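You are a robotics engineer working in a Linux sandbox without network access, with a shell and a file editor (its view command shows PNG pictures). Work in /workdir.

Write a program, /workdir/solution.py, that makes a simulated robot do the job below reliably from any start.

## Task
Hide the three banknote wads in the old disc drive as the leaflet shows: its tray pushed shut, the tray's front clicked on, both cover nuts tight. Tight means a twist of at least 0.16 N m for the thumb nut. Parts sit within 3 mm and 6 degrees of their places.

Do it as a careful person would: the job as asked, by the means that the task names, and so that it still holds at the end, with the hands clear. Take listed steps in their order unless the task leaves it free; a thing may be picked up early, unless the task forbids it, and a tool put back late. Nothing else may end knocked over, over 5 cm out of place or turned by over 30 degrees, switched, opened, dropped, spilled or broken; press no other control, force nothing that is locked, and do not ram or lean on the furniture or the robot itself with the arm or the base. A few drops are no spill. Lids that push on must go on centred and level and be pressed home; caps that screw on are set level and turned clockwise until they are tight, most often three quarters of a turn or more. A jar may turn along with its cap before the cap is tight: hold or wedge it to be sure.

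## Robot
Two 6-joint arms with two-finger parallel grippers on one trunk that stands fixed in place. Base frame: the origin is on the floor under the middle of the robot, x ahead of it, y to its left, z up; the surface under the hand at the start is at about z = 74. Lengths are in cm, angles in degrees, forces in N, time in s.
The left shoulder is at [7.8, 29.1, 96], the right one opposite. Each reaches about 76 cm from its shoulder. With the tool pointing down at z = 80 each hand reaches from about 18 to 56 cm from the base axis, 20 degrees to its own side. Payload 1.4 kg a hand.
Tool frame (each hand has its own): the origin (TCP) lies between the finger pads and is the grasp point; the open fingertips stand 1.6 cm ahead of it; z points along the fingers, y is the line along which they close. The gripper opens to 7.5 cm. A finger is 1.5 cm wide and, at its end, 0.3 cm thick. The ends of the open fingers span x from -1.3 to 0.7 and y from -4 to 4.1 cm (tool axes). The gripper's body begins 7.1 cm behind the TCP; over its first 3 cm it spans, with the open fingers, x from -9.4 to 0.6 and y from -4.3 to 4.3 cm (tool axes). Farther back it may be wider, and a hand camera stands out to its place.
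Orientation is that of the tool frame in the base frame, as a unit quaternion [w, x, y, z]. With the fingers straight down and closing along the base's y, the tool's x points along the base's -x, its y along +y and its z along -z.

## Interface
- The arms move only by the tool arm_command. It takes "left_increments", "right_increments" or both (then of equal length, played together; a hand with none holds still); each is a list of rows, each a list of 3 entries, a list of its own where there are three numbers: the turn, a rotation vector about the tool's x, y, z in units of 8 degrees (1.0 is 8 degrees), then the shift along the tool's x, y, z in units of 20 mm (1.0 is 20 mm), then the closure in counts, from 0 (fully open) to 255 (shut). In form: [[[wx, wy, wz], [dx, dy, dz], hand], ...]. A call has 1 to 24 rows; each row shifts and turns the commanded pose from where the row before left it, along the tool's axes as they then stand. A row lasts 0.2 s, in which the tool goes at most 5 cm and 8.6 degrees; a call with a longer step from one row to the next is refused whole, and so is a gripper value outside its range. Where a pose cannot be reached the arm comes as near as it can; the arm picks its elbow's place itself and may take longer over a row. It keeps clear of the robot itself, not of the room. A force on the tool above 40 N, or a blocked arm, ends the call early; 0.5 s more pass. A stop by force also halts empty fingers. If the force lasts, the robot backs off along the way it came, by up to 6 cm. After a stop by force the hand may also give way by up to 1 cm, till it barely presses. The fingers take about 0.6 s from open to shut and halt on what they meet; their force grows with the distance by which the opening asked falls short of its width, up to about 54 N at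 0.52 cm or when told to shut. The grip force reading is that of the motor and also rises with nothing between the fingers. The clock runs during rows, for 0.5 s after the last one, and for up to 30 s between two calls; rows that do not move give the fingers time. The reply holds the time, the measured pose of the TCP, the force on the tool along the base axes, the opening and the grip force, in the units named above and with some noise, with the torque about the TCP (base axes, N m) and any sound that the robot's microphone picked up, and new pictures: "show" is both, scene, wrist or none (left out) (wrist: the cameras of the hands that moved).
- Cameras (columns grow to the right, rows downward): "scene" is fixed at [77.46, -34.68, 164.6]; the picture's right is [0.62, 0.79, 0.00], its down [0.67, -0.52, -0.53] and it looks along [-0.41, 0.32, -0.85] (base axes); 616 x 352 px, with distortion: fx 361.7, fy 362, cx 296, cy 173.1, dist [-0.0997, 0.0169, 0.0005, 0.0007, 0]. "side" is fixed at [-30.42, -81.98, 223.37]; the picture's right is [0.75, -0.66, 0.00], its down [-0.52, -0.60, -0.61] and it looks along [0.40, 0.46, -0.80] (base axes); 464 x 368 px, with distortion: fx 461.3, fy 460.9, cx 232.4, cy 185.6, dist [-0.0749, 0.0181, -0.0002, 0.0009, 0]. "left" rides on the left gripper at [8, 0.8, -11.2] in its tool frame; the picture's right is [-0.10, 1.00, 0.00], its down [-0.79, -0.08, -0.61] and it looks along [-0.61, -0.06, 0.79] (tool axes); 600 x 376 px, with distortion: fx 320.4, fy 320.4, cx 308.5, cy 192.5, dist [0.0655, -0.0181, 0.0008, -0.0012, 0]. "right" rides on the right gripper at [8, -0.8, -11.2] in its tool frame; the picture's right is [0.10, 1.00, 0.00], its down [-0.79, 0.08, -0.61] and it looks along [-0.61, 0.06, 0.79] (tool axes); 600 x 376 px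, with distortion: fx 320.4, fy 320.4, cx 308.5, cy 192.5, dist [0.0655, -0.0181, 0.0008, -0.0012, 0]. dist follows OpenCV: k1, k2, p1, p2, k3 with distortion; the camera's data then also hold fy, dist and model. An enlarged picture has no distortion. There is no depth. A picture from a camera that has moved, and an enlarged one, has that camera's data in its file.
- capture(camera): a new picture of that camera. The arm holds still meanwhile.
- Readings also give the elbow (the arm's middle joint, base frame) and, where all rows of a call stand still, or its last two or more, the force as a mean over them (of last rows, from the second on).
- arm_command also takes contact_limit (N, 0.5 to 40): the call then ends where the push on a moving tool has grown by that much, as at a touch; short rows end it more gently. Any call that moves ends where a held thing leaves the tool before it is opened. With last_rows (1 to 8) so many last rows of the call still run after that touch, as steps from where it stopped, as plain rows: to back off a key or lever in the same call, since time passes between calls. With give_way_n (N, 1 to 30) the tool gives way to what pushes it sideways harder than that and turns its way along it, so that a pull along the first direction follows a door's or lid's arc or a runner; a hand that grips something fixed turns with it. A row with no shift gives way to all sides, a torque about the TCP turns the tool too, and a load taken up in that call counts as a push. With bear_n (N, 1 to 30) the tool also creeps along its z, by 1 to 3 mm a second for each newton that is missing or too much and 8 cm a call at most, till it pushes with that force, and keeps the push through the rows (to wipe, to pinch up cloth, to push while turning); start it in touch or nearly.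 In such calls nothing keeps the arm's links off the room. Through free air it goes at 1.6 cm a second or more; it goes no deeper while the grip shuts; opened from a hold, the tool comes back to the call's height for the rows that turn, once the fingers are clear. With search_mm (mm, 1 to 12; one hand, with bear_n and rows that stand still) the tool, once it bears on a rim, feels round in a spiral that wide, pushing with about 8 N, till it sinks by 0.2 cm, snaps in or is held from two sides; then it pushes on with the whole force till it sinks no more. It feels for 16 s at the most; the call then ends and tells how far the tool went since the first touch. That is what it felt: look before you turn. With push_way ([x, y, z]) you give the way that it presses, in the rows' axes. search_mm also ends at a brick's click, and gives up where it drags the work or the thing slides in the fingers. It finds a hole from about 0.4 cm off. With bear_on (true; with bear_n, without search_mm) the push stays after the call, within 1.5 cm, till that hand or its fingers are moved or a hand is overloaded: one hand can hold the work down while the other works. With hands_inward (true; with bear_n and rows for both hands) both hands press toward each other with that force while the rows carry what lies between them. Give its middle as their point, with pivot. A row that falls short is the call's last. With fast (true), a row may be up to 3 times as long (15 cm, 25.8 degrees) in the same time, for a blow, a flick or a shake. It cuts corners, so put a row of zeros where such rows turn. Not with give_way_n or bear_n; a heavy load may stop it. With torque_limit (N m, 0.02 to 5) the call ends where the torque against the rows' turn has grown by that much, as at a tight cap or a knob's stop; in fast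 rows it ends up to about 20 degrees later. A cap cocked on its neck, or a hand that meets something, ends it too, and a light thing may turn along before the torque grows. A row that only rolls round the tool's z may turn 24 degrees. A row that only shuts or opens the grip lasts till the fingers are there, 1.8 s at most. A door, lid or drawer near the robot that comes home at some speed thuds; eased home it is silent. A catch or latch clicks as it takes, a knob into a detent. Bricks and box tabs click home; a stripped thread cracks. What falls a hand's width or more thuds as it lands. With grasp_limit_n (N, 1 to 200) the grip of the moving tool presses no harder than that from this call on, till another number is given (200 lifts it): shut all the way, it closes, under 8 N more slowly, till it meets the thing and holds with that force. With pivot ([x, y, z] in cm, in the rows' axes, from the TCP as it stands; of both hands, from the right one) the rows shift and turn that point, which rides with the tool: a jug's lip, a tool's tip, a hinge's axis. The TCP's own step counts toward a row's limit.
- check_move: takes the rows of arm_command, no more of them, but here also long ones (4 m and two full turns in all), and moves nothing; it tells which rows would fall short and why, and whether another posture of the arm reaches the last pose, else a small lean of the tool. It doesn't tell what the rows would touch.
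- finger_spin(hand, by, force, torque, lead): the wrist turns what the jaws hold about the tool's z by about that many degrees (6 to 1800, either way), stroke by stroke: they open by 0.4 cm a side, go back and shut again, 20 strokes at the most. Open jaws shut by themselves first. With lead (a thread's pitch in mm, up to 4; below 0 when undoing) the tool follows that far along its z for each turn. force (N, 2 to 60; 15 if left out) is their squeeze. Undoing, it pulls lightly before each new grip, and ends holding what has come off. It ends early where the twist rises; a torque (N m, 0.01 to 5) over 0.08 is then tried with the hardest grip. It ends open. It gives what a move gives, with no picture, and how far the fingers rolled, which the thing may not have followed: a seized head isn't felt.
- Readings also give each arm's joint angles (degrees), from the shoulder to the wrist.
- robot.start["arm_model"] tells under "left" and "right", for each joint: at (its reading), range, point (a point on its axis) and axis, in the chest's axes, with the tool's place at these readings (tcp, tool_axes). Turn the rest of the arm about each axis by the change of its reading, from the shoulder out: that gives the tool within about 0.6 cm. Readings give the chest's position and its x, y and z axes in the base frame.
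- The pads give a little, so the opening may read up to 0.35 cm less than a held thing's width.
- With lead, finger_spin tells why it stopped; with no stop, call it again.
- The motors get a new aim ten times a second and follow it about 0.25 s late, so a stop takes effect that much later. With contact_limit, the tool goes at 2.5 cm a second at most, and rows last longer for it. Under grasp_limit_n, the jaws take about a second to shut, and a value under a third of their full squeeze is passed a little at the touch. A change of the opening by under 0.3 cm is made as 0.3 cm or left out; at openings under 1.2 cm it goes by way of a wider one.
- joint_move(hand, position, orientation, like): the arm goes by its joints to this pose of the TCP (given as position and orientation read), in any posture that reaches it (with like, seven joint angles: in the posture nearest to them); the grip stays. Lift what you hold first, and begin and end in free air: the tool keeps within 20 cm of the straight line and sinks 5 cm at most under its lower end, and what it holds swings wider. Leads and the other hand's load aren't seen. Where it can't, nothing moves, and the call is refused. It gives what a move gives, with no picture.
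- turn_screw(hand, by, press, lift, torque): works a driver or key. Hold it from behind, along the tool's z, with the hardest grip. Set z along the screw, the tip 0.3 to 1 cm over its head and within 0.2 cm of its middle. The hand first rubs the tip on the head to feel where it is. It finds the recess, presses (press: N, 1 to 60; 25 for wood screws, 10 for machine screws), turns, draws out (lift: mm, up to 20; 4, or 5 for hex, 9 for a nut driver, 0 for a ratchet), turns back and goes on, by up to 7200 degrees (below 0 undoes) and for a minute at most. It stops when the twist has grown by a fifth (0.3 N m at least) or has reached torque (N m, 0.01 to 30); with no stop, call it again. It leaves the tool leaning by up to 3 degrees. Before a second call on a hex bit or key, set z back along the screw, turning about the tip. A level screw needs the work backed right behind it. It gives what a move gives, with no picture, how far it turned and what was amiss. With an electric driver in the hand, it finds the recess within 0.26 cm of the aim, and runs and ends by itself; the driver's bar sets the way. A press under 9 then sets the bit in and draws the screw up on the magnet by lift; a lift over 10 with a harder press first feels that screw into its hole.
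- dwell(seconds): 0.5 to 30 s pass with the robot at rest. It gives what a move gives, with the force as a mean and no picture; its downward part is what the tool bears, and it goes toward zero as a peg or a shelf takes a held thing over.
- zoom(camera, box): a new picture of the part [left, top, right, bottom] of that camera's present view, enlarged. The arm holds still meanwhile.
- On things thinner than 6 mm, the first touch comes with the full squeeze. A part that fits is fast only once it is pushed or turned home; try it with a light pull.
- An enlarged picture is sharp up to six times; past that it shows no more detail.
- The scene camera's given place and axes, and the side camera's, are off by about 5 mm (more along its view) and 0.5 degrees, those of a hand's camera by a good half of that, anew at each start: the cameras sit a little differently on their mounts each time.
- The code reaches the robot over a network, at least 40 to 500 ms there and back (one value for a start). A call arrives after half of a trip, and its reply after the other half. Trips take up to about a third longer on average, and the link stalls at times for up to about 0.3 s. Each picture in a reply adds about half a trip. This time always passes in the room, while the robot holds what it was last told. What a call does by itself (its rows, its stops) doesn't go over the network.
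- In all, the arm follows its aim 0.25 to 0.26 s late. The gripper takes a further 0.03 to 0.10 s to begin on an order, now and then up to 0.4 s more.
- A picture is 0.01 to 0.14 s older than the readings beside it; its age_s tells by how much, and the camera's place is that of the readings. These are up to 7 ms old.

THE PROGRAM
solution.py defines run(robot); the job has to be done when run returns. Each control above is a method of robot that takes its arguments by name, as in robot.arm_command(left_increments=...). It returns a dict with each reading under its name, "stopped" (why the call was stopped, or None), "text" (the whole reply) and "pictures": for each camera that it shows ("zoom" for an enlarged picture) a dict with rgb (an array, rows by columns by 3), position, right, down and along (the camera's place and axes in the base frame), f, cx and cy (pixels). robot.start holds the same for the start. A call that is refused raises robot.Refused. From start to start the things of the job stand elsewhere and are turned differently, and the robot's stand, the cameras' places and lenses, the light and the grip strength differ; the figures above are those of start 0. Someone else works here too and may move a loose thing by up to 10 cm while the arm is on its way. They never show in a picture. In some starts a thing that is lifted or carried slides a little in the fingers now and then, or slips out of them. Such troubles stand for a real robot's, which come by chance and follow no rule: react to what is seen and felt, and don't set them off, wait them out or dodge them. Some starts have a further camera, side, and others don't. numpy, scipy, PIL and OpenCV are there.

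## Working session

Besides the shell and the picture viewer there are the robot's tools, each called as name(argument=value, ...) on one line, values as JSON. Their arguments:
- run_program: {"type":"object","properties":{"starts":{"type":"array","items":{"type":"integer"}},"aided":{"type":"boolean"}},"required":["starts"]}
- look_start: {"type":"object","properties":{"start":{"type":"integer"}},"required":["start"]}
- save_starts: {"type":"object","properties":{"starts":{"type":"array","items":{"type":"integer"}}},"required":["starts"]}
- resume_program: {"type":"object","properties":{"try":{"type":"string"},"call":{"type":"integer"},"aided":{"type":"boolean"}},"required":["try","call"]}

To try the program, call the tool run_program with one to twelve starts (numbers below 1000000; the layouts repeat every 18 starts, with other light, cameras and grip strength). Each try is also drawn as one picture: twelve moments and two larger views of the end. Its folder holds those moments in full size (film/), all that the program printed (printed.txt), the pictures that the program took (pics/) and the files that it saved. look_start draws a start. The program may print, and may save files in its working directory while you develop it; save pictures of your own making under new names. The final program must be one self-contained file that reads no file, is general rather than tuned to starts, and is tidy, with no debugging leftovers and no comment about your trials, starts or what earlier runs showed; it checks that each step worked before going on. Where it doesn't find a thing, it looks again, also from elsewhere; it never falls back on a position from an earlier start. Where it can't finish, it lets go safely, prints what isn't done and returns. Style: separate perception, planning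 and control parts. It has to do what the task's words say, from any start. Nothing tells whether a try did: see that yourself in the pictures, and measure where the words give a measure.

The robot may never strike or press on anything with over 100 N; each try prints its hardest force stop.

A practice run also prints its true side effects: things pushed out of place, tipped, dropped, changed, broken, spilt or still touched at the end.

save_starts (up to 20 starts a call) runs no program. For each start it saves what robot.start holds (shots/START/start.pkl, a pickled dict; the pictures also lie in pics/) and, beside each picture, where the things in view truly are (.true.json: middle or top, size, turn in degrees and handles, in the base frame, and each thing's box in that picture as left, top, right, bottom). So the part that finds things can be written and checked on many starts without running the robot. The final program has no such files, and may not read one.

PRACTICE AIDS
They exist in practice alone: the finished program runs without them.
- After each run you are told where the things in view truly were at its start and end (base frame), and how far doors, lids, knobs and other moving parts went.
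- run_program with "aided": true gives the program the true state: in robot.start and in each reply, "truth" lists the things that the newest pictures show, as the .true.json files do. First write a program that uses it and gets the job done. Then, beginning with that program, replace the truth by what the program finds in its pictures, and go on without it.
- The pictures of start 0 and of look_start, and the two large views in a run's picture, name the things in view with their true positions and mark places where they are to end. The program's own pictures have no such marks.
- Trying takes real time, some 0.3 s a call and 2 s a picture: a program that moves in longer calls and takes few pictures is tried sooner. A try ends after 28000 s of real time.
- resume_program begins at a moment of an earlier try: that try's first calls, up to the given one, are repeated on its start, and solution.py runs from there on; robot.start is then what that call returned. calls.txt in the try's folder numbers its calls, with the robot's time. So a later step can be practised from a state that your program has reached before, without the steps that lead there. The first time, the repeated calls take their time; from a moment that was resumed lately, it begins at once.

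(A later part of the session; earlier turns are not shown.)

```bash
cd /workdir; cat src/a_base.py src/b_shape.py src/c_models.py
```

```text
"""Hides three banknote wads in an old disc drive and closes it up, step by step as the leaflet shows.

Parts of this file: geometry, models, perception, planning, control, the job.
Lengths are in cm and angles in degrees. The world frame has its origin on the parts board under the middle of
the drive; y runs from the tray to the studs and z points up.
"""
import itertools

import cv2
import numpy as np
from scipy.spatial.transform import Rotation


# ======================================================================================================================
# Geometry
# ======================================================================================================================

UP = np.array([0.0, 0.0, 1.0])
DOWN = np.diag([-1.0, 1.0, -1.0])
SIDES = (-1, 1)
CORNERS = list(itertools.product(SIDES, SIDES))


def turn(x=0.0, y=0.0, z=0.0):
    return cv2.Rodrigues(np.radians([x, y, z]).astype(float))[0]


def turn_vector(R):
    return np.degrees(Rotation.from_matrix(R).as_rotvec())


def pose(p=(0, 0, 0), R=None):
    T = np.eye(4)
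    T[:3, 3] = p
    if R is not None:
        T[:3, :3] = R
    return T


def flat_pose(x, y, z, yaw=0.0):
    return pose((x, y, z), turn(z=yaw))


def inverse(T):
    return pose(-T[:3, :3].T @ T[:3, 3], T[:3, :3].T)


def apply(T, points):
    return np.asarray(points, float) @ T[:3, :3].T + T[:3, 3]


def moved(T, twist):
    """T after a small shift and turn along its own axes."""
    return T @ pose(twist[:3], turn(*twist[3:]))


def twist_between(A, B):
    D = inverse(A) @ B
    return np.r_[D[:3, 3], turn_vector(D[:3, :3])]


def shifted(T, by):
    return pose(by) @ T


def raised(T, by):
    return shifted(T, UP * by)


def offset_between(A, B):
    """Shift and turn from A to B along the world's axes."""
    return np.r_[B[:3, 3] - A[:3, 3], turn_vector(B[:3, :3] @ A[:3, :3].T)]


def line(A, B, stride=1.5):
    """Poses on the straight way from A to B, without A."""
    twist = twist_between(A, B)
    count = int(max(np.linalg.norm(twist[:3]), np.linalg.norm(twist[3:]) / 3) / stride) + 1
    return [moved(A, twist * (k + 1) / count) for k in range(count)]


def unit(v):
    return v / np.maximum(np.linalg.norm(v, axis=-1, keepdims=True), 1e-9)


def wrap(angle, period=360.0):
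    return (angle + period / 2) % period - period / 2


def yaw_of(T):
    """Heading of a thing, taken from its y axis."""
    return np.degrees(np.arctan2(-T[0, 1], T[1, 1]))


def tilt_of(T):
    return np.degrees(np.arccos(np.clip(T[2, 2], -1, 1)))


def spread(shift, angle):
    """Covariance of a twist with these standard deviations."""
    return np.diag(np.r_[np.broadcast_to(shift, 3), np.broadcast_to(angle, 3)] ** 2.0)


def adjoint(T):
    """Maps a twist along the axes of T to the same motion along the axes of T's parent."""
    A = np.zeros((6, 6))
    A[:3, :3] = A[3:, 3:] = T[:3, :3]
    A[:3, 3:] = np.radians(np.cross(T[:3, 3], T[:3, :3].T).T)
    return A


def grid(*axes):
    return np.stack(np.meshgrid(*axes, indexing="ij"), -1).reshape(-1, len(axes))


def steps(reach, step):
    count = int(np.ceil(reach / step))
    return np.arange(-count, count + 1) * step

# ======================================================================================================================
# Models
# ======================================================================================================================

HOLE, BLACK, STEEL, BRIGHT = (8, 8, 8), (36, 37, 38), (135, 138, 142), (200, 203, 206)
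BLUE, WOOD, TABLE = (66, 94, 130), (180, 138, 88), (142, 144, 148)
BEIGE, WHITE, BRASS = (172, 168, 160), (215, 212, 200), (120, 92, 32)
GREEN, NOTE_GREEN, NOTE_YELLOW = (42, 112, 70), (165, 195, 125), (225, 222, 160)


class Shape:
    """Coloured boxes and upright cylinders, less upright bores."""

    def __init__(self, boxes=(), cylinders=(), bores=()):
        self.low = np.array([[min(r) for r in b[:3]] for b in boxes], float).reshape(-1, 3)
        self.high = np.array([[max(r) for r in b[:3]] for b in boxes], float).reshape(-1, 3)
        self.cylinders = np.array([(x, y, r, *z) for x, y, r, z, _ in cylinders], float).reshape(-1, 5)
        self.bores = np.array([(x, y, r, *z) for x, y, r, z in bores], float).reshape(-1, 5)
        self.colours = np.array([part[-1] for part in (*boxes, *cylinders)], float)
        self._sample_edges()
        self.corners = grid(*np.c_[self.points.min(0), self.points.max(0)])

    def _sample_edges(self):
        rows, axes = [], np.eye(3)
        for low, high in zip(self.low, self.high):
            size, middle = high - low, (high + low) / 2
            for along in range(3):
                if size[along] < 0.25:
                    continue
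                a, b = (along + 1) % 3, (along + 2) % 3
                count = int(np.clip(np.sqrt(size[along]) * 5 - 1.4, 1, 60) + size[along] / 2)
                for sa, sb, t in itertools.product((-1, 1), (-1, 1), (np.arange(count) + 1) / (count + 1) - 0.5):
                    point = middle + size * (axes[along] * t + (axes[a] * sa + axes[b] * sb) / 2)
                    rows.append((point, axes[along] * size[along] / count, axes[a] * sa, axes[b] * sb))
        for rings, side in ((self.cylinders, 1), (self.bores, -1)):
            for x, y, r, z0, z1 in rings:
                count = int(np.sqrt(r) * 8) * 4
                stride = max(0.2, 2 * np.pi * r / count)
                for angle in np.arange(count) * 2 * np.pi / count:
                    out = np.array([np.cos(angle), np.sin(angle), 0])
                    for z, cap in ((z0, -UP), (z1, UP)):
                        rows.append(((x, y, z) + out * r, np.cross(UP, out) * stride, out * side, cap))
        self.points, self.strides, self.face_a, self.face_b = (np.array(column, float) for column in zip(*rows))

    def outline(self, eye):
        """Points on the outline of each part as seen from eye, the stride along it and the way out of the part."""
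        sight = eye - self.points
        facing_a, facing_b = (sight * self.face_a).sum(1) > 0, (sight * self.face_b).sum(1) > 0
        keep = facing_a != facing_b
        points, strides, outs = [self.points[keep]], [self.strides[keep]], [(self.face_a + self.face_b)[keep]]
        for x, y, r, z0, z1 in self.cylinders:
            toward = eye[:2] - (x, y)
            if z1 - z0 > 0.35 and np.hypot(*toward) > 1.5 * r:
                count = int((z1 - z0) / 0.25)
                for side in (-1, 1):
                    angle = np.arctan2(toward[1], toward[0]) + side * np.arccos(r / np.hypot(*toward))
                    out = np.array([np.cos(angle), np.sin(angle), 0])
                    points.append((x, y, 0) + out * r + np.outer(np.linspace(z0, z1, count + 2)[1:-1], UP))
                    strides.append(np.tile(UP * 0.25, (count, 1)))
                    outs.append(np.tile(out, (count, 1)))
        return np.vstack(points), np.vstack(strides), np.vstack(outs)

    @staticmethod
    def _through_rings(rings, eye, rays):
        offset = (eye[:2] - rings[:, :2]).astype(np.float32)
        a = (rays[:, :2] ** 2).sum(1)[:, None] + 1e-12
        b = rays[:, :2] @ offset.T
        square = b * b - a * ((offset ** 2).sum(1) - rings[:, 2] ** 2)
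        root = np.sqrt(np.maximum(square, 0))
        z0, z1 = (rings[:, 3] - eye[2]) / rays[:, 2:], (rings[:, 4] - eye[2]) / rays[:, 2:]
        enter = np.maximum((-b - root) / a, np.minimum(z0, z1))
        return np.where(square > 0, enter, np.inf), np.minimum((-b + root) / a, np.maximum(z0, z1))

    def cast(self, eye, rays):
        """Distance to the first surface along each ray, and its colour."""
        rays = np.where(abs(rays) < 1e-7, 1e-7, rays).astype(np.float32)
        enter, leave = -np.inf, np.inf
        for axis in range(3):
            a = np.float32(self.low[:, axis] - eye[axis]) / rays[:, axis, None]
            b = np.float32(self.high[:, axis] - eye[axis]) / rays[:, axis, None]
            enter, leave = np.maximum(enter, np.minimum(a, b)), np.minimum(leave, np.maximum(a, b))
        rings = self._through_rings(self.cylinders, eye, rays)
        enter, leave = np.hstack([enter, rings[0]]), np.hstack([leave, rings[1]])
        for start, end in zip(*(t.T[:, :, None] for t in self._through_rings(self.bores, eye, rays))):
            enter = np.where((enter > start - 1e-3) & (enter < end), end + 1e-3, enter)
        depth = np.where((enter < leave) & (enter > 0), enter, np.inf)
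        return depth.min(1), self.colours[depth.argmin(1)]

    def distance(self, points):
        """Signed distance from each point to the shape, measured along the axes."""
        def to_rings(rings):
            aside = np.linalg.norm(points[:, None, :2] - rings[:, :2], axis=2) - rings[:, 2]
            return np.maximum(aside, np.maximum(rings[:, 3] - points[:, 2:], points[:, 2:] - rings[:, 4]))

        to_boxes = np.maximum(self.low - points[:, None], points[:, None] - self.high).max(2)
        nearest = np.hstack([to_boxes, to_rings(self.cylinders)]).min(1)
        return np.maximum(nearest, -to_rings(self.bores + (0, 0, 0, 0, 9)).min(1, initial=np.inf))


def brackets(y, half, arm, thickness, z, colour):
    """Four corner brackets round a pocket with these half sizes."""
    boxes = []
    for a, b in CORNERS:
        inner, outer = np.array(half) * (a, b), np.add(half, thickness) * (a, b)
        boxes.append(((inner[0], outer[0]), (y + inner[1] - b * arm, y + outer[1]), z, colour))
        boxes.append(((inner[0] - a * arm, inner[0]), (y + inner[1], y + outer[1]), z, colour))
    return boxes


def wall(x, y):
    return [(x, y, (0, 4.12), STEEL), (x, y, (4.12, 4.14), BRIGHT)]


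def wad(height, colour):
    """A stack of notes: shaded sides under a brighter top note."""
    x, y = (-3.24, 3.24), (-2.54, 2.54)
    return Shape([(x, y, (0, height - 0.02), np.multiply(colour, (0.62, 0.72, 0.62))), (x, y, (height - 0.02, height), colour)])


TABLE_TOP, BOARD_THICKNESS = 74.0, 0.8
BOARD_X, BOARD_Y = (-18.48, 11.48), (-43.0, 37.0)
POCKETS, STUDS, STUD_TOP = (-4.4, 2.6), [(-5.2, 8.7), (5.2, 8.7)], 5.1
THREAD_LENGTH, THREAD_PITCH = 0.6, 0.1
TRAY_TRAVEL, TRAY_MIDDLE, TRAY_FACE = 12.5, -3.12, -10.0

BOARD = Shape([(BOARD_X, BOARD_Y, (-BOARD_THICKNESS, -0.02), WOOD),
               (np.add(BOARD_X, (0.56, -0.56)), np.add(BOARD_Y, (0.56, -0.56)), (-0.1, 0), BLUE),
               *(((a * 7.35, a * 8.15), (b * 7.6, b * 10.05), (0, 0.8), WOOD) for a, b in CORNERS),
               *(((a * 5.4, a * 8.15), (b * 10.05, b * 10.85), (0, 0.8), WOOD) for a, b in CORNERS)])
DRIVE = Shape([((-7.3, 7.3), (-10, 10), (0, 0.26), STEEL), *wall((-7.3, 7.3), (9.73, 10)),
               *(box for a in SIDES for box in wall((a * 7.03, a * 7.3), (-10, 10))),
               *(((a * 6.23, a * 7.03), (-9.9, 4.2), (2.47, 2.72), BLACK) for a in SIDES),
               *(box for y in POCKETS for box in brackets(y, (3.36, 2.66), 1.2, 0.25, (0.26, 0.81), BLACK))],
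              [*((a * 4.8, y, 0.49, (0.26, 1.5), BLACK) for a in SIDES for y in (-7.8, 6.6)),
               (-4.8, 6.6, 0.2, (1.5, 2.0), BLACK), (4.8, -7.8, 0.2, (1.5, 2.0), BLACK),
               *((x, y, 0.68, (0.26, 4.2), BLACK) for x, y in STUDS),
               *((x, y, 0.29, (4.2, STUD_TOP), BRIGHT) for x, y in STUDS)])
TRAY = Shape([((-6.39, 6.39), (TRAY_FACE, 3.77), (2.82, 3.64), BLACK),
              ((-4, 4), (-10.9, TRAY_FACE), (2.84, 3.04), BLACK)],
             [(a * 3.0, -10.55, 0.21, (3.04, 3.85), BLACK) for a in SIDES], [(0, TRAY_MIDDLE, 6.13, (3.0, 3.64))])
TRAY_BED = Shape(brackets(TRAY_MIDDLE, (3.33, 2.62), 0.97, 0.25, (3.05, 3.35), BLACK),
                 [(0, TRAY_MIDDLE, 5.6, (3.02, 3.05), BEIGE)])
THICK_WAD, SLIM_WAD = wad(1.07, NOTE_GREEN), wad(0.58, NOTE_YELLOW)
CARD = Shape([((-5.6, 5.6), (-8, 8), (0, 0.17), GREEN),
              *(((a * 0.8, a * 2.8), (-a * 3.81, -a * 5.81), (0.17, 0.33), BLACK) for a in SIDES),
              *(((a * 3.53, a * 4.19), (a * 3.04, a * 5.59), (0.17, 0.56), WHITE) for a in SIDES)],
             [(0, 0, 1.4, (0.17, 1.1), GREEN), (0, 0, 1.4, (1.1, 1.12), BRIGHT)],
             [(a * 4.8, -a * 7.2, 0.3, (0, 0.17)) for a in SIDES])
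COVER = Shape([((-7.56, 7.56), (-10.12, 10.12), (1.2, 1.4), BEIGE), ((-0.91, 0.91), (-4.04, 4.29), (1.4, 2.58), BLACK),
               *(((a * 7.35, a * 7.56), (-10.12, 10.12), (0, 1.2), BEIGE) for a in SIDES),
               ((-7.56, 7.56), (9.91, 10.12), (0, 1.2), BEIGE)],
              bores=[(x, 8.59, 0.41, (1.2, 1.4)) for x, _ in STUDS])
FRONT = Shape([((0.45, 0.6), (-7.15, 7.15), (-0.76, 0.76), BLACK), ((-0.6, 0.45), (-4.12, 4.12), (-0.4, 0.76), BLACK),
               *(((-0.6, 0.45), (a * 4.12, a * 7.15), (-0.76, 0.76), BLACK) for a in SIDES),
               ((0.6, 0.61), (-6, 6), (-0.11, 0.11), BRIGHT)],
              [(-0.1, a * 3.0, 0.27, z, HOLE) for a in SIDES for z in ((-0.405, -0.4), (0.76, 0.765))])
NUT = Shape(cylinders=[(0, 0, 0.62, (0, 0.4), BRASS), (0, 0, 1.16, (0.4, 1.39), BRASS), (0, 0, 0.33, (1.46, 1.47), BLACK)])
UPRIGHT, UPSIDE_DOWN = pose((0, 0, 0.76)), pose((0, 0, 0.76), turn(y=180))
FACE_UP, FACE_DOWN = pose((0, 0, 0.6), turn(y=-90)), pose((0, 0, 0.6), turn(y=90))
GROUND = Shape([((-300, 300), (-300, 300), (-1.0, -0.9), BLUE)])

# A finger in tool axes, with y counted outward from its pad: its outline seen from the hand's camera, and
# cross sections given as z, front x, back x and thickness.
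FINGER_OUTLINE = np.array([(0.7, 2.42, -5.4), (0.68, 0.74, -1.35), (0.64, 0.27, 1.4), (0.64, 0, 1.4),
                           (-0.46, 0, 1.4), (-1.72, 0, 0.01), (-2.55, 0.06, -0.9), (-4.12, 0.17, -2.7)])
FINGER_SECTIONS = np.array([(1.53, 0.64, -0.46, 0.27), (-1.35, 0.68, -2.95, 0.74), (-5.4, 0.7, -7.2, 2.42),
                            (-7.1, 0.7, -9.4, 3.0)])
HAND_POINTS = np.vstack([grid((-9.4, -4.4, 0.6), (-4.3, 0, 4.3), (-7.1, -10.1)),
                         grid((6.0,), (-3, 0, 3), (-12.5,)), grid((10.0,), (-3, 0, 3), (-9.5, -12.5))])
PAD_MIDDLE, CAMERA_PLACE = np.array([0.0, 0.0, 1.1]), np.array([8.0, 0.0, -11.2])
WIDEST = 7.49


def finger_points(opening, side, heights):
    """Corners of one finger's cross sections at these places along the tool."""
    front, back, thickness = (np.interp(-heights, -FINGER_SECTIONS[:, 0], column) for column in FINGER_SECTIONS.T[1:])
    return np.vstack([np.c_[back + (front - back) * share, side * (opening / 2 + thickness * out), heights]
                      for share in (0, 0.5, 1) for out in (0, 1)])


def gripper_points(opening):
    heights = np.r_[FINGER_SECTIONS[0, 0] - np.arange(10) * 0.5, -4.2, -5.4]
    return np.vstack([*(finger_points(opening, side, heights) for side in SIDES), HAND_POINTS])


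class Kinematics:
    """One arm: a turning base, three parallel joints and two wrist joints whose axes cross."""

    def __init__(self, model, chest):
        self.used = [k for k, (low, high) in enumerate(model["range"]) if high > low]
        self.limits = np.array(model["range"])[self.used]
        self.zero = np.array(model["at"])[self.used]
        self.axes = unit(np.array(model["axis"])[self.used]) @ chest[:3, :3].T
        self.points = apply(chest, np.array(model["point"])[self.used])
        self.tool = chest @ pose(model["tcp"], Rotation.from_matrix(np.transpose(model["tool_axes"])).as_matrix())
        straight = np.r_[self.zero[:4], self.limits[4].mean(), self.zero[5]]
        (self.tool, self.axes, self.points), self.zero = self.chain(straight), straight
        self.wrist = self.points[5] + self.axes[5] * ((self.points[4] - self.points[5]) @ self.axes[5])
        self.out = np.cross(self.axes[1], UP)
        links = np.diff(np.vstack([self.points[:4], self.wrist]), axis=0)
        self.links = links @ self.out - 1j * links[:, 2]
        self.straight_elbow = self.zero[2] - np.degrees(np.angle(self.links[2] / self.links[1]))

    def chain(self, joints):
        """The tool's pose, the joints' axes and a point on each, for one posture or an array of them."""
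        angles = np.radians(joints - self.zero)
        turns = Rotation.from_rotvec((self.axes * angles[..., None]).reshape(-1, 3)).as_matrix()
        links = np.zeros((*angles.shape, 4, 4))
        links[..., :3, :3], links[..., 3, 3] = turns.reshape(*angles.shape, 3, 3), 1
        links[..., :3, 3] = self.points - np.einsum("...ij,...j->...i", links[..., :3, :3], self.points)
        for k in range(1, 6):
            links[..., k, :, :] = links[..., k - 1, :, :] @ links[..., k, :, :]
        axes, points = (np.einsum("...ij,...j->...i", links[..., :3, :3], v) for v in (self.axes, self.points))
        return links[..., 5, :, :] @ self.tool, axes, points + links[..., :3, 3]

    def forward(self, joints):
        return self.chain(joints)[0]

    def jacobian(self, joints):
        """The tool's twist, along its own axes, for one degree of each joint."""
        tool, axes, points = self.chain(joints)
        return np.vstack([tool[:3, :3].T @ np.radians(np.cross(axes, tool[:3, 3] - points)).T, tool[:3, :3].T @ axes.T])

    def solve(self, tool):
        """Joint angles for one tool pose or an array of them; a pose out of reach gets a straight elbow."""
        motion = tool.reshape(-1, 4, 4) @ inverse(self.tool)
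        wrist = motion[:, :3, :3] @ self.wrist + motion[:, :3, 3] - self.points[0]
        base = np.arctan2(wrist @ np.cross(self.axes[0], self.out), wrist @ self.out)
        frame = self.axes[[4, 1, 5]]
        rest = Rotation.from_rotvec(-base[:, None] * self.axes[0]).as_matrix() @ motion[:, :3, :3]
        pitch, swing, roll = Rotation.from_matrix(frame @ rest @ frame.T).as_euler("YXZ").T
        offset, upper, fore, hand = self.links
        span = np.hypot(wrist[:, 0], wrist[:, 1]) - 1j * wrist[:, 2] - offset - hand * np.exp(1j * pitch)
        cosine = (abs(span) ** 2 - abs(upper) ** 2 - abs(fore) ** 2) / (2 * abs(upper * fore))
        elbow = np.arccos(np.clip(cosine, -1, 1)) - np.angle(fore / upper)
        shoulder = np.angle(span / (upper + fore * np.exp(1j * elbow)))
        joints = self.zero + np.degrees(np.c_[base, shoulder, elbow, pitch - shoulder - elbow, swing, roll])
        middle = self.limits.mean(1)
        return (middle + wrap(joints - middle)).reshape(*tool.shape[:-2], 6)

    def room(self, joints):
        """How far, in degrees, the postures are from each joint's limit or from a straight elbow."""
        low = np.where(np.arange(6) == 2, self.straight_elbow + 14, self.limits[:, 0])
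        return np.minimum(joints - low, self.limits[:, 1] - joints)

    def weight_torques(self, joints):
        """Rough torques (N m) of the links' weights about the joints."""
        tool, axes, points = self.chain(joints)
        masses = ((1, 1.2, points[..., 1:3, :].mean(-2)), (2, 1.0, points[..., 2:4, :].mean(-2)),
                  (3, 0.4, points[..., 3, :]), (5, 1.0, tool[..., :3, :] @ (-4.4, 0, -13, 1)))
        return sum(0.0981 * mass * (np.cross(centre[..., None, :] - points, -UP) * axes).sum(-1) * (np.arange(6) <= link)
                   for link, mass, centre in masses)
```

```bash
cd /workdir; cat src/d_track.py src/e_filter.py
```

```text
# ======================================================================================================================
# Perception
# ======================================================================================================================

class Body:
    """A shape with a pose, in the world or (when held) in the hand. With a spread, a fit may move it."""

    def __init__(self, shape, place=None, spread=None, held=False):
        self.shape, self.spread, self.held = shape, spread, held
        self.pose = np.eye(4) if place is None else place
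        self.match, self.seen, self.doubt = 0.0, 0.0, spread

    @property
    def evidence(self):
        return (self.match - 0.45) * self.seen

    def corners(self):
        return apply(self.pose, self.shape.corners)

    def edges(self, view, scene):
        """The outline points that the view should show, with the colour step expected across each."""
        to_camera = view.to_camera(self)
        points, strides, outs = self.shape.outline(inverse(to_camera)[:3, 3])
        local = apply(to_camera, points)
        shown = (local[:, 2] > 3) & view.shows(view.pixels(local))
        local, points, strides, outs = local[shown], points[shown], strides[shown], outs[shown]
        rays = unit(local)
        across = unit(np.cross(rays, strides @ to_camera[:3, :3].T))
        across *= np.sign((across * (outs @ to_camera[:3, :3].T)).sum(1, keepdims=True))
        probes = [rays + across * offset / view.focal[0] for offset in (-0.064, -1.3, 1.3)]
        depth, colour = view.cast(scene, unit(np.vstack(probes)), self)
        on_edge, inside, outside = colour.reshape(3, -1, 3)
        contrast = (outside - inside) / (outside + inside + 30)
        keep = abs(depth[:len(rays)] + view.FAVOUR - np.linalg.norm(local, axis=1)) < 0.12
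        keep &= (np.linalg.norm(contrast, axis=1) > 0.13) & (abs(on_edge - inside).sum(1) < 1)
        grey = contrast.mean(1, keepdims=True)
        hue = np.linalg.norm(contrast - grey, axis=1, keepdims=True)
        coloured = hue > 0.7 * abs(grey)
        contrast = unit(np.stack([contrast - 0.85 * grey * coloured, contrast - grey * (~coloured & (hue > 0.13))], 1))
        if self.shape is NUT:
            contrast[np.isfinite(view.cast([self], unit(probes[2]))[0])] = unit(np.outer(SIDES[::-1], np.ones(3)))
        return Edges(self, points[keep], strides[keep], outs[keep], contrast[keep])


class Fingers(Body):
    """The two dark fingers, as the camera of their own hand sees them."""

    def __init__(self, opening, spread):
        super().__init__(None, None, spread, held=True)
        self.opening = opening

    def edges(self, view, scene):
        points, strides, outs = [], [], []
        for side in SIDES:
            outline = (FINGER_OUTLINE + (0, self.opening / 2, 0)) * (1, side, 1)
            for start, end in zip(outline, outline[1:]):
                count = max(1, int(np.linalg.norm(end - start) / 0.2))
                for share in (np.arange(count) + 0.5) / count:
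                    points.append(start + (end - start) * share)
                    strides.append((end - start) / count * 2)
                    outs.append(side * unit(np.cross(points[-1] - view.mount[:3, 3], end - start)))
        return Edges(self, np.array(points), np.array(strides), np.array(outs), unit(np.ones((len(points), 2, 3))))


class View:
    """One picture, freed of distortion, and the pose of what carries the camera."""

    FAVOUR = 0.15

    def __init__(self, picture, carrier, mount=None):
        self.focal = np.array([picture["f"], picture.get("fy", picture["f"])])
        self.centre = np.array([picture["cx"], picture["cy"]])
        self.rgb = picture["rgb"].astype(np.float32)
        self.usable = np.ones(self.rgb.shape[:2], np.uint8)
        if picture.get("dist") is not None:
            lens = np.array([[self.focal[0], 0, self.centre[0]], [0, self.focal[1], self.centre[1]], [0, 0, 1]])
            source = cv2.initUndistortRectifyMap(lens, np.array(picture["dist"]), None, lens,
                                                 self.usable.shape[::-1], cv2.CV_32FC1)
            self.rgb = cv2.remap(self.rgb, *source, cv2.INTER_CUBIC, borderMode=cv2.BORDER_REPLICATE)
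            self.usable = cv2.erode(cv2.remap(self.usable, *source, cv2.INTER_NEAREST), np.ones((5, 5)))
        self.smooth = cv2.GaussianBlur(np.maximum(self.rgb, 0), (0, 0), 0.7)
        self.carrier, self.mount = carrier, np.eye(4) if mount is None else mount
        self.doubt, self.maps, self.smaller = None, None, {}

    @property
    def camera(self):
        return self.carrier @ self.mount

    def reduced(self, factor):
        """The same view with fewer pixels."""
        if factor <= 1:
            return self
        if factor not in self.smaller:
            height, width = np.array(self.usable.shape) // factor
            rgb, usable = (cv2.resize(image[:height * factor, :width * factor], (width, height),
                                      interpolation=cv2.INTER_AREA) for image in (self.rgb, self.usable))
            (f, fy), (cx, cy) = self.focal / factor, (self.centre + 0.5) / factor - 0.5
            self.smaller[factor] = View({"rgb": rgb, "f": f, "fy": fy, "cx": cx, "cy": cy}, self.carrier, self.mount)
            self.smaller[factor].usable = usable
        self.smaller[factor].carrier = self.carrier
        return self.smaller[factor]

    def pixels(self, local):
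        return np.clip(local[..., :2] / np.maximum(local[..., 2:], 1e-3), -3, 3) * self.focal + self.centre

    def to_camera(self, body):
        return inverse(self.mount if body.held else self.camera) @ body.pose

    def sample(self, pixels):
        return cv2.remap(self.smooth, pixels.astype(np.float32), None, cv2.INTER_LINEAR)

    def shows(self, pixels):
        column, row = np.round(pixels[..., 0]).astype(int), np.round(pixels[..., 1]).astype(int)
        height, width = self.usable.shape
        inside = (column > 1) & (column < width - 2) & (row > 1) & (row < height - 2)
        return inside & (self.usable[row * inside, column * inside] > 0)

    def share_shown(self, body):
        return self.shows(self.pixels(apply(self.to_camera(body), body.shape.points))).mean()

    def hide(self, local, margin):
        """Marks the hull of these points (camera axes) as not usable."""
        hull = cv2.convexHull(np.round(self.pixels(local)).astype(np.int32))
        cv2.fillConvexPoly(self.usable, hull, 0)
        cv2.polylines(self.usable, [hull], True, 0, max(1, int(2 * margin * self.focal[0] / 320)))

    def hide_gripper(self, opening):
        back = inverse(self.mount)
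        for side, k in itertools.product(SIDES, range(len(FINGER_SECTIONS) - 1)):
            self.hide(apply(back, finger_points(opening, side, FINGER_SECTIONS[k:k + 2, 0])), 2.5)
        self.hide(apply(back, grid((-9.4, 0.6), (-9, 9), (-5.8, -12))), 2.5)

    def cast(self, bodies, rays, favoured=None):
        """Depth and colour along each ray. A favoured body shows even where it has sunk a little into another."""
        depth, colour = np.full(len(rays), np.inf), np.tile(np.array(TABLE, float), (len(rays), 1))
        for body in bodies:
            back = inverse(self.to_camera(body))
            distance, found = body.shape.cast(back[:3, 3], rays @ back[:3, :3].T)
            distance = distance - self.FAVOUR * (body is favoured)
            nearer = distance < depth
            depth[nearer], colour[nearer] = distance[nearer], found[nearer]
        return depth, colour

    def colours(self, body, points, scene):
        """The colours at these points of a body, and which of the points can be seen."""
        local = apply(self.to_camera(body), points)
        pixels = self.pixels(local)
        free = self.cast(scene, unit(local))[0] > np.linalg.norm(local, axis=1) - 0.15
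        return self.sample(pixels[None])[0], self.shows(pixels) & free

    def scan(self, edges, shifts):
        """How well the edges fit, at a coarse scale, after each of these shifts (camera axes)."""
        self.maps = self.maps or EdgeMaps(self)
        total, weights = np.zeros(len(shifts), np.float32), 5.0
        for e in edges:
            _, normals, weight = e.in_picture(self)
            for k, point in enumerate(apply(self.to_camera(e.body), e.points)):
                total += self.maps.strength(self.pixels(point + shifts), normals[k], e.contrast[k, 0]) * weight[k]
            weights += weight.sum()
        return total / weights


class EdgeMaps:
    """For each direction and colour step, how strong an edge lies near each place of a view."""

    CELL, UNSEEN = 3, 0.08

    def __init__(self, view):
        self.usable, self.maps = view.usable > 0, {}
        level = cv2.blur(view.smooth, (7, 7)) + 15
        self.slopes = [cv2.Sobel(view.smooth, cv2.CV_32F, *way) / 4 / level for way in ((1, 0), (0, 1))]

    def strength(self, pixels, normal, contrast):
        key = (round(np.arctan2(normal[1], normal[0]) * 8 / np.pi) % 16, *np.round(contrast * 2.2))
        if key not in self.maps:
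            gx, gy = (cv2.transform(slope, np.float32([unit(np.array(key[1:]))])) for slope in self.slopes)
            c, s = np.float32([np.cos(key[0] * np.pi / 8), np.sin(key[0] * np.pi / 8)])
            strength = np.maximum(gx * c + gy * s - 1.5 * abs(gy * c - gx * s) - 0.03, 0)
            strength = np.where(self.usable, strength / (strength + 0.12), np.float32(self.UNSEEN))
            strength = cv2.blur(cv2.dilate(strength, np.ones((self.CELL, self.CELL))), (self.CELL, self.CELL))
            self.maps[key] = np.pad(strength[1::self.CELL, 1::self.CELL], 1, constant_values=self.UNSEEN)
        coarse = self.maps[key]
        cells = np.clip((pixels + 0.5) / self.CELL + 1, 0, np.subtract(coarse.shape[::-1], 1)).astype(int)
        return coarse[cells[:, 1], cells[:, 0]]


class Edges:
    """Outline points of a body, each with the stride to the next, the way out and the colour step that way.

    Two steps are given for each, since shade and the gleam of metal may turn the brightness round.
    """

    def __init__(self, body, points, strides, outs, contrast):
        self.body, self.points, self.strides, self.outs, self.contrast = body, points, strides, outs, contrast

    def thinned(self, count):
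        keep = slice(None, None, len(self.points) // count + 1)
        return Edges(self.body, self.points[keep], self.strides[keep] * keep.step, self.outs[keep], self.contrast[keep])

    def in_picture(self, view):
        """Pixels, outward normals and weights of the points."""
        to_camera = view.to_camera(self.body)
        pixels = view.pixels(apply(to_camera, self.points))
        along = (view.pixels(apply(to_camera, self.points + self.strides * 0.1)) - pixels) * 10
        normals = unit(along[:, ::-1] * (1, -1))
        out = view.pixels(apply(to_camera, self.points + self.outs * 0.01)) - pixels
        normals *= np.where((out * normals).sum(1, keepdims=True) < 0, -1, 1)
        return pixels, normals, np.minimum(1.0, np.linalg.norm(along, axis=1) / 6)

    def search(self, view, reach):
        """Finds the edge across each point. Returns the found pixels, the normals and a weight for each."""
        pixels, normals, weights = self.in_picture(view)
        if not len(pixels):
            return pixels, normals, weights
        span = np.arange(-int(2 * reach) - 3, int(2 * reach) + 4)
        line = pixels[:, None] + normals[:, None] * span[:, None]
        sideways = normals[:, None, ::-1] * (1.2, -1.2)
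        profile = sum(view.sample(line + sideways * k) for k in (-1, 0, 1)) / 3
        level = cv2.blur(profile, (9, 1), borderType=cv2.BORDER_REPLICATE)[:, 1:-1] + 15
        slope = (profile[:, 2:] - profile[:, :-2]) * view.shows(line)[:, 1:-1, None]
        sharp = (slope @ self.contrast.transpose(0, 2, 1)).max(2)
        strength = (slope / level @ self.contrast.transpose(0, 2, 1)).max(2)[:, 1:-1]
        left, middle, right = sharp[:, :-2], sharp[:, 1:-1], sharp[:, 2:]
        peak = (middle >= left) & (middle > right) & (strength > 0.05) & (middle > 4)
        score = peak * strength / (strength * peak + 0.25) * np.exp(-0.5 * (span[2:-2] / reach) ** 2)
        best = (np.arange(len(pixels)), score.argmax(1))
        offset = span[2:-2][best[1]] + (right - left)[best] / np.maximum(2 * (2 * middle - left - right)[best], 1e-6)
        found = peak[best] * np.minimum(1.0, strength[best] / 0.2)
        return pixels + normals * (offset * peak[best])[:, None], normals, weights * found


def track(view, bodies, carrier_spread, reaches=(8, 5, 3, 2, 1.5), others=(), expected=None):
    """Fits the camera's carrier and all movable bodies to the edges in a view; others only hide things.

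    expected holds the poses that the spreads refer to, carrier first, if the fit is to begin elsewhere.
    """
    scene = [body for body in (*bodies, *others) if body.shape is not None]
    movable = [body for body in bodies if body.spread is not None]
    expected = expected or [view.carrier] + [body.pose for body in movable]
    weights = [np.linalg.inv(s) for s in [carrier_spread] + [body.spread for body in movable]]
    size = 6 * len(expected)
    for number, reach in enumerate(reaches):
        if number % 2 == 0:
            edges = [body.edges(view, scene) for body in bodies]
        found = [e.search(view, reach) for e in edges]
        for softness in (1.0, 0.6, 0.4):
            H, g = np.zeros((size, size)), np.zeros(size)
            for k, now in enumerate([view.carrier] + [body.pose for body in movable]):
                H[6 * k:6 * k + 6, 6 * k:6 * k + 6] = weights[k]
                g[6 * k:6 * k + 6] = weights[k] @ twist_between(now, expected[k])
            for e, (targets, normals, weight) in zip(edges, found):
                to_camera = view.to_camera(e.body)
                local = apply(to_camera, e.points)
                miss = ((targets - view.pixels(local)) * normals).sum(1)
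                pull = normals * view.focal / local[:, 2:]
                pull = np.c_[pull, -(pull * local[:, :2]).sum(1) / local[:, 2]]
                in_camera = np.c_[pull, np.radians(np.cross(local, pull))]
                J = np.zeros((len(miss), size))
                if not e.body.held:
                    J[:, :6] = -in_camera @ adjoint(inverse(view.mount))
                if e.body.spread is not None:
                    k = 6 * movable.index(e.body) + 6
                    J[:, k:k + 6] = in_camera @ adjoint(to_camera)
                weight = weight / (1 + (miss / (reach * softness)) ** 2) ** 2 / (1.0 + 0.4 * reach) ** 2
                H += J.T @ (J * weight[:, None])
                g += J.T @ (miss * weight)
            step = np.linalg.solve(H, g)
            view.carrier = moved(view.carrier, step[:6])
            for k, body in enumerate(movable, 1):
                body.pose = moved(body.pose, step[6 * k:6 * k + 6])
    doubt = np.linalg.inv(H)
    view.doubt = doubt[:6, :6]
    for k, body in enumerate(movable, 1):
        body.doubt = doubt[6 * k:6 * k + 6, 6 * k:6 * k + 6]
    for e, (targets, normals, weight) in zip(edges, found):
        pixels, _, full = e.in_picture(view)
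        close = np.exp(-0.5 * (((targets - pixels) * normals).sum(1) / (0.6 + view.focal[0] / 800)) ** 2)
        e.body.seen = full.sum()
        e.body.match = (weight * close).sum() / (full.sum() + 2)
    return overall_match(bodies)


def overall_match(bodies):
    return sum(body.match * body.seen for body in bodies) / (sum(body.seen for body in bodies) + 5)


def peaks(scores, places, count, apart):
    """Indices of the best scores whose places lie apart from each other."""
    found, scores = [], np.array(scores, float)
    while len(found) < count and scores.max() > 0:
        found.append(scores.argmax())
        scores[np.linalg.norm(places - places[found[-1]], axis=1) < apart] = 0
    return found


def register(view, bodies, carrier_spread, reach, turns, others=(), heights=(-0.6, 0.6), coarse=1, tries=4):
    """Like track, for a camera whose pose is only roughly known: searches over turns and shifts first."""
    prior, places = view.carrier, [body.pose for body in bodies]
    expected = [prior] + [body.pose for body in bodies if body.spread is not None]
    small = view.reduced(coarse)
    edges = [body.edges(small, [*bodies, *others]) for body in bodies if not body.held]
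    points = np.vstack([apply(e.body.pose, e.points) for e in edges])
    if len(points) < 10:
        return 0.0
    middle = np.median(points, axis=0)
    step = 3 * np.linalg.norm(middle - view.camera[:3, 3]) / small.focal[0]
    shifts = grid(steps(reach, step), steps(reach, step), heights)
    guesses = []
    for angle in turns:
        small.carrier = pose(middle, turn(z=angle)) @ pose(-middle) @ prior
        scores = small.scan(edges, -shifts @ small.camera[:3, :3])
        guesses += [(scores[k], shifted(small.carrier, shifts[k])) for k in peaks(scores, shifts[:, :2], 2, 2.5 * step)]

    def fit(on, guess, reaches):
        on.carrier = guess
        for body, place in zip(bodies, places):
            body.pose = place
        return track(on, bodies, carrier_spread, reaches, others, expected), on.carrier

    fits = [fit(small, guess, (7, 5, 3, 2)) for _, guess in sorted(guesses, key=lambda g: -g[0])[:tries]]
    return fit(view, max(fits, key=lambda f: f[0])[1], (5, 3, 2, 1.5))[0]


def camera_pose(picture):
    axes = np.c_[picture["right"], picture["down"], picture["along"]]
    return pose(picture["position"], Rotation.from_matrix(axes).as_matrix())


def find_mount(picture, mount, opening):
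    """The camera's true place on the hand, from where it sees the fingers, and how well they match."""
    view = View(picture, np.eye(4), mount)
    fingers = Fingers(opening, spread(0.5, 0.35))
    shifts = grid(steps(1.1, 0.1), steps(1.1, 0.1), steps(1.4, 0.2))
    scores = view.scan([fingers.edges(view, [])], shifts)
    fits = []
    for k in peaks(scores, shifts, 3, 0.35):
        fingers.pose = pose(mount[:3, :3] @ shifts[k])
        match = track(view, [fingers], spread(1, 1), (5, 3, 2, 1.5), expected=[view.carrier, np.eye(4)])
        fits.append((inverse(fingers.pose) @ mount, match))
    return max(fits, key=lambda f: f[1])


class PoseFilter:
    """Learns from the pictures where a hand truly is, given what its motors read.

    The state holds the base's place in the world, a twist at the tool, and for each joint an offset, a gain,
    a sag under weight, a play, and a leftover that is forgotten as the arm moves on.
    """

    SPREAD = np.concatenate([(1.2, 1.2, 0.2, 0.1, 0.1, 1.0), (0.08, 0.08, 0.08, 0.25, 0.25, 0.25),
                             (1.5, 2, 2, 2.5, 2.5, 2.5), [0.7] * 6, (0.01, 0.15, 0.25, 0.5, 0.5, 0.5),
                             [0.12] * 6, (0.12, 0.12, 0.15, 0.25, 0.25, 0.25)])
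    USUAL = np.array([0.0, 45, 80, 50, 90, 0])
    MEMORY = 40.0
    NOISE = spread(0.015, 0.06)

    def __init__(self, kinematics, base):
        self.kinematics, self.base = kinematics, base
        self.state, self.doubt = np.zeros(len(self.SPREAD)), np.diag(self.SPREAD ** 2)
        self.last = self.USUAL

    def _terms(self, joints, lean):
        kept = np.exp(-np.linalg.norm(joints - self.last, axis=-1, keepdims=True) / self.MEMORY)
        terms = (1.0, (joints - self.USUAL) / 57, self.kinematics.weight_torques(joints), lean, kept)
        return np.stack(np.broadcast_arrays(*terms), -2)

    def _errors(self, joints, lean):
        return (self._terms(joints, lean) * self.state[12:].reshape(-1, 6)).sum(-2)

    def tool(self, joints, lean=0.0):
        """The tool's true pose in the world. lean tells which way each joint last moved."""
        in_base = self.kinematics.forward(joints + self._errors(joints, lean))
        return moved(self.base, self.state[:6]) @ in_base @ moved(np.eye(4), self.state[6:12])

    def joints(self, tool, lean=0.0):
        """The readings at which the tool truly has this pose."""
        in_base = inverse(moved(self.base, self.state[:6])) @ tool @ inverse(moved(np.eye(4), self.state[6:12]))
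        true = self.kinematics.solve(in_base)
        return true - self._errors(true - self._errors(true, lean), lean)

    def expect(self, joints, lean):
        """Moves the filter on to this posture. Returns the tool's pose and its covariance."""
        kept = np.r_[np.ones(len(self.state) - 6), self._terms(joints, lean)[-1]]
        self.state = self.state * kept
        self.doubt = self.doubt * np.outer(kept, kept) + np.diag((1 - kept ** 2) * self.SPREAD ** 2)
        self.last = joints
        true = joints + self._errors(joints, lean)
        J = self.kinematics.jacobian(true)
        self.H = np.hstack([adjoint(inverse(self.kinematics.forward(true))), np.eye(6),
                            *(J * term for term in self._terms(joints, lean))])
        self.expected = self.tool(joints, lean), self.H @ self.doubt @ self.H.T + self.NOISE
        return self.expected

    def follow_board(self, motion, shift, yaw):
        """Takes in that the world has moved by about this much."""
        self.base = inverse(motion) @ self.base
        self.doubt[:6, :6] += spread((shift, shift, 0), (0, 0, yaw))

    def learn(self, tool, doubt):
        """Takes in the pose and covariance that a picture made of the expected ones."""
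        expected, prior = self.expected
        gain = self.doubt @ self.H.T @ np.linalg.inv(prior)
        self.state = self.state + gain @ twist_between(expected, tool)
        self.doubt = self.doubt - gain @ (prior - doubt) @ gain.T
```

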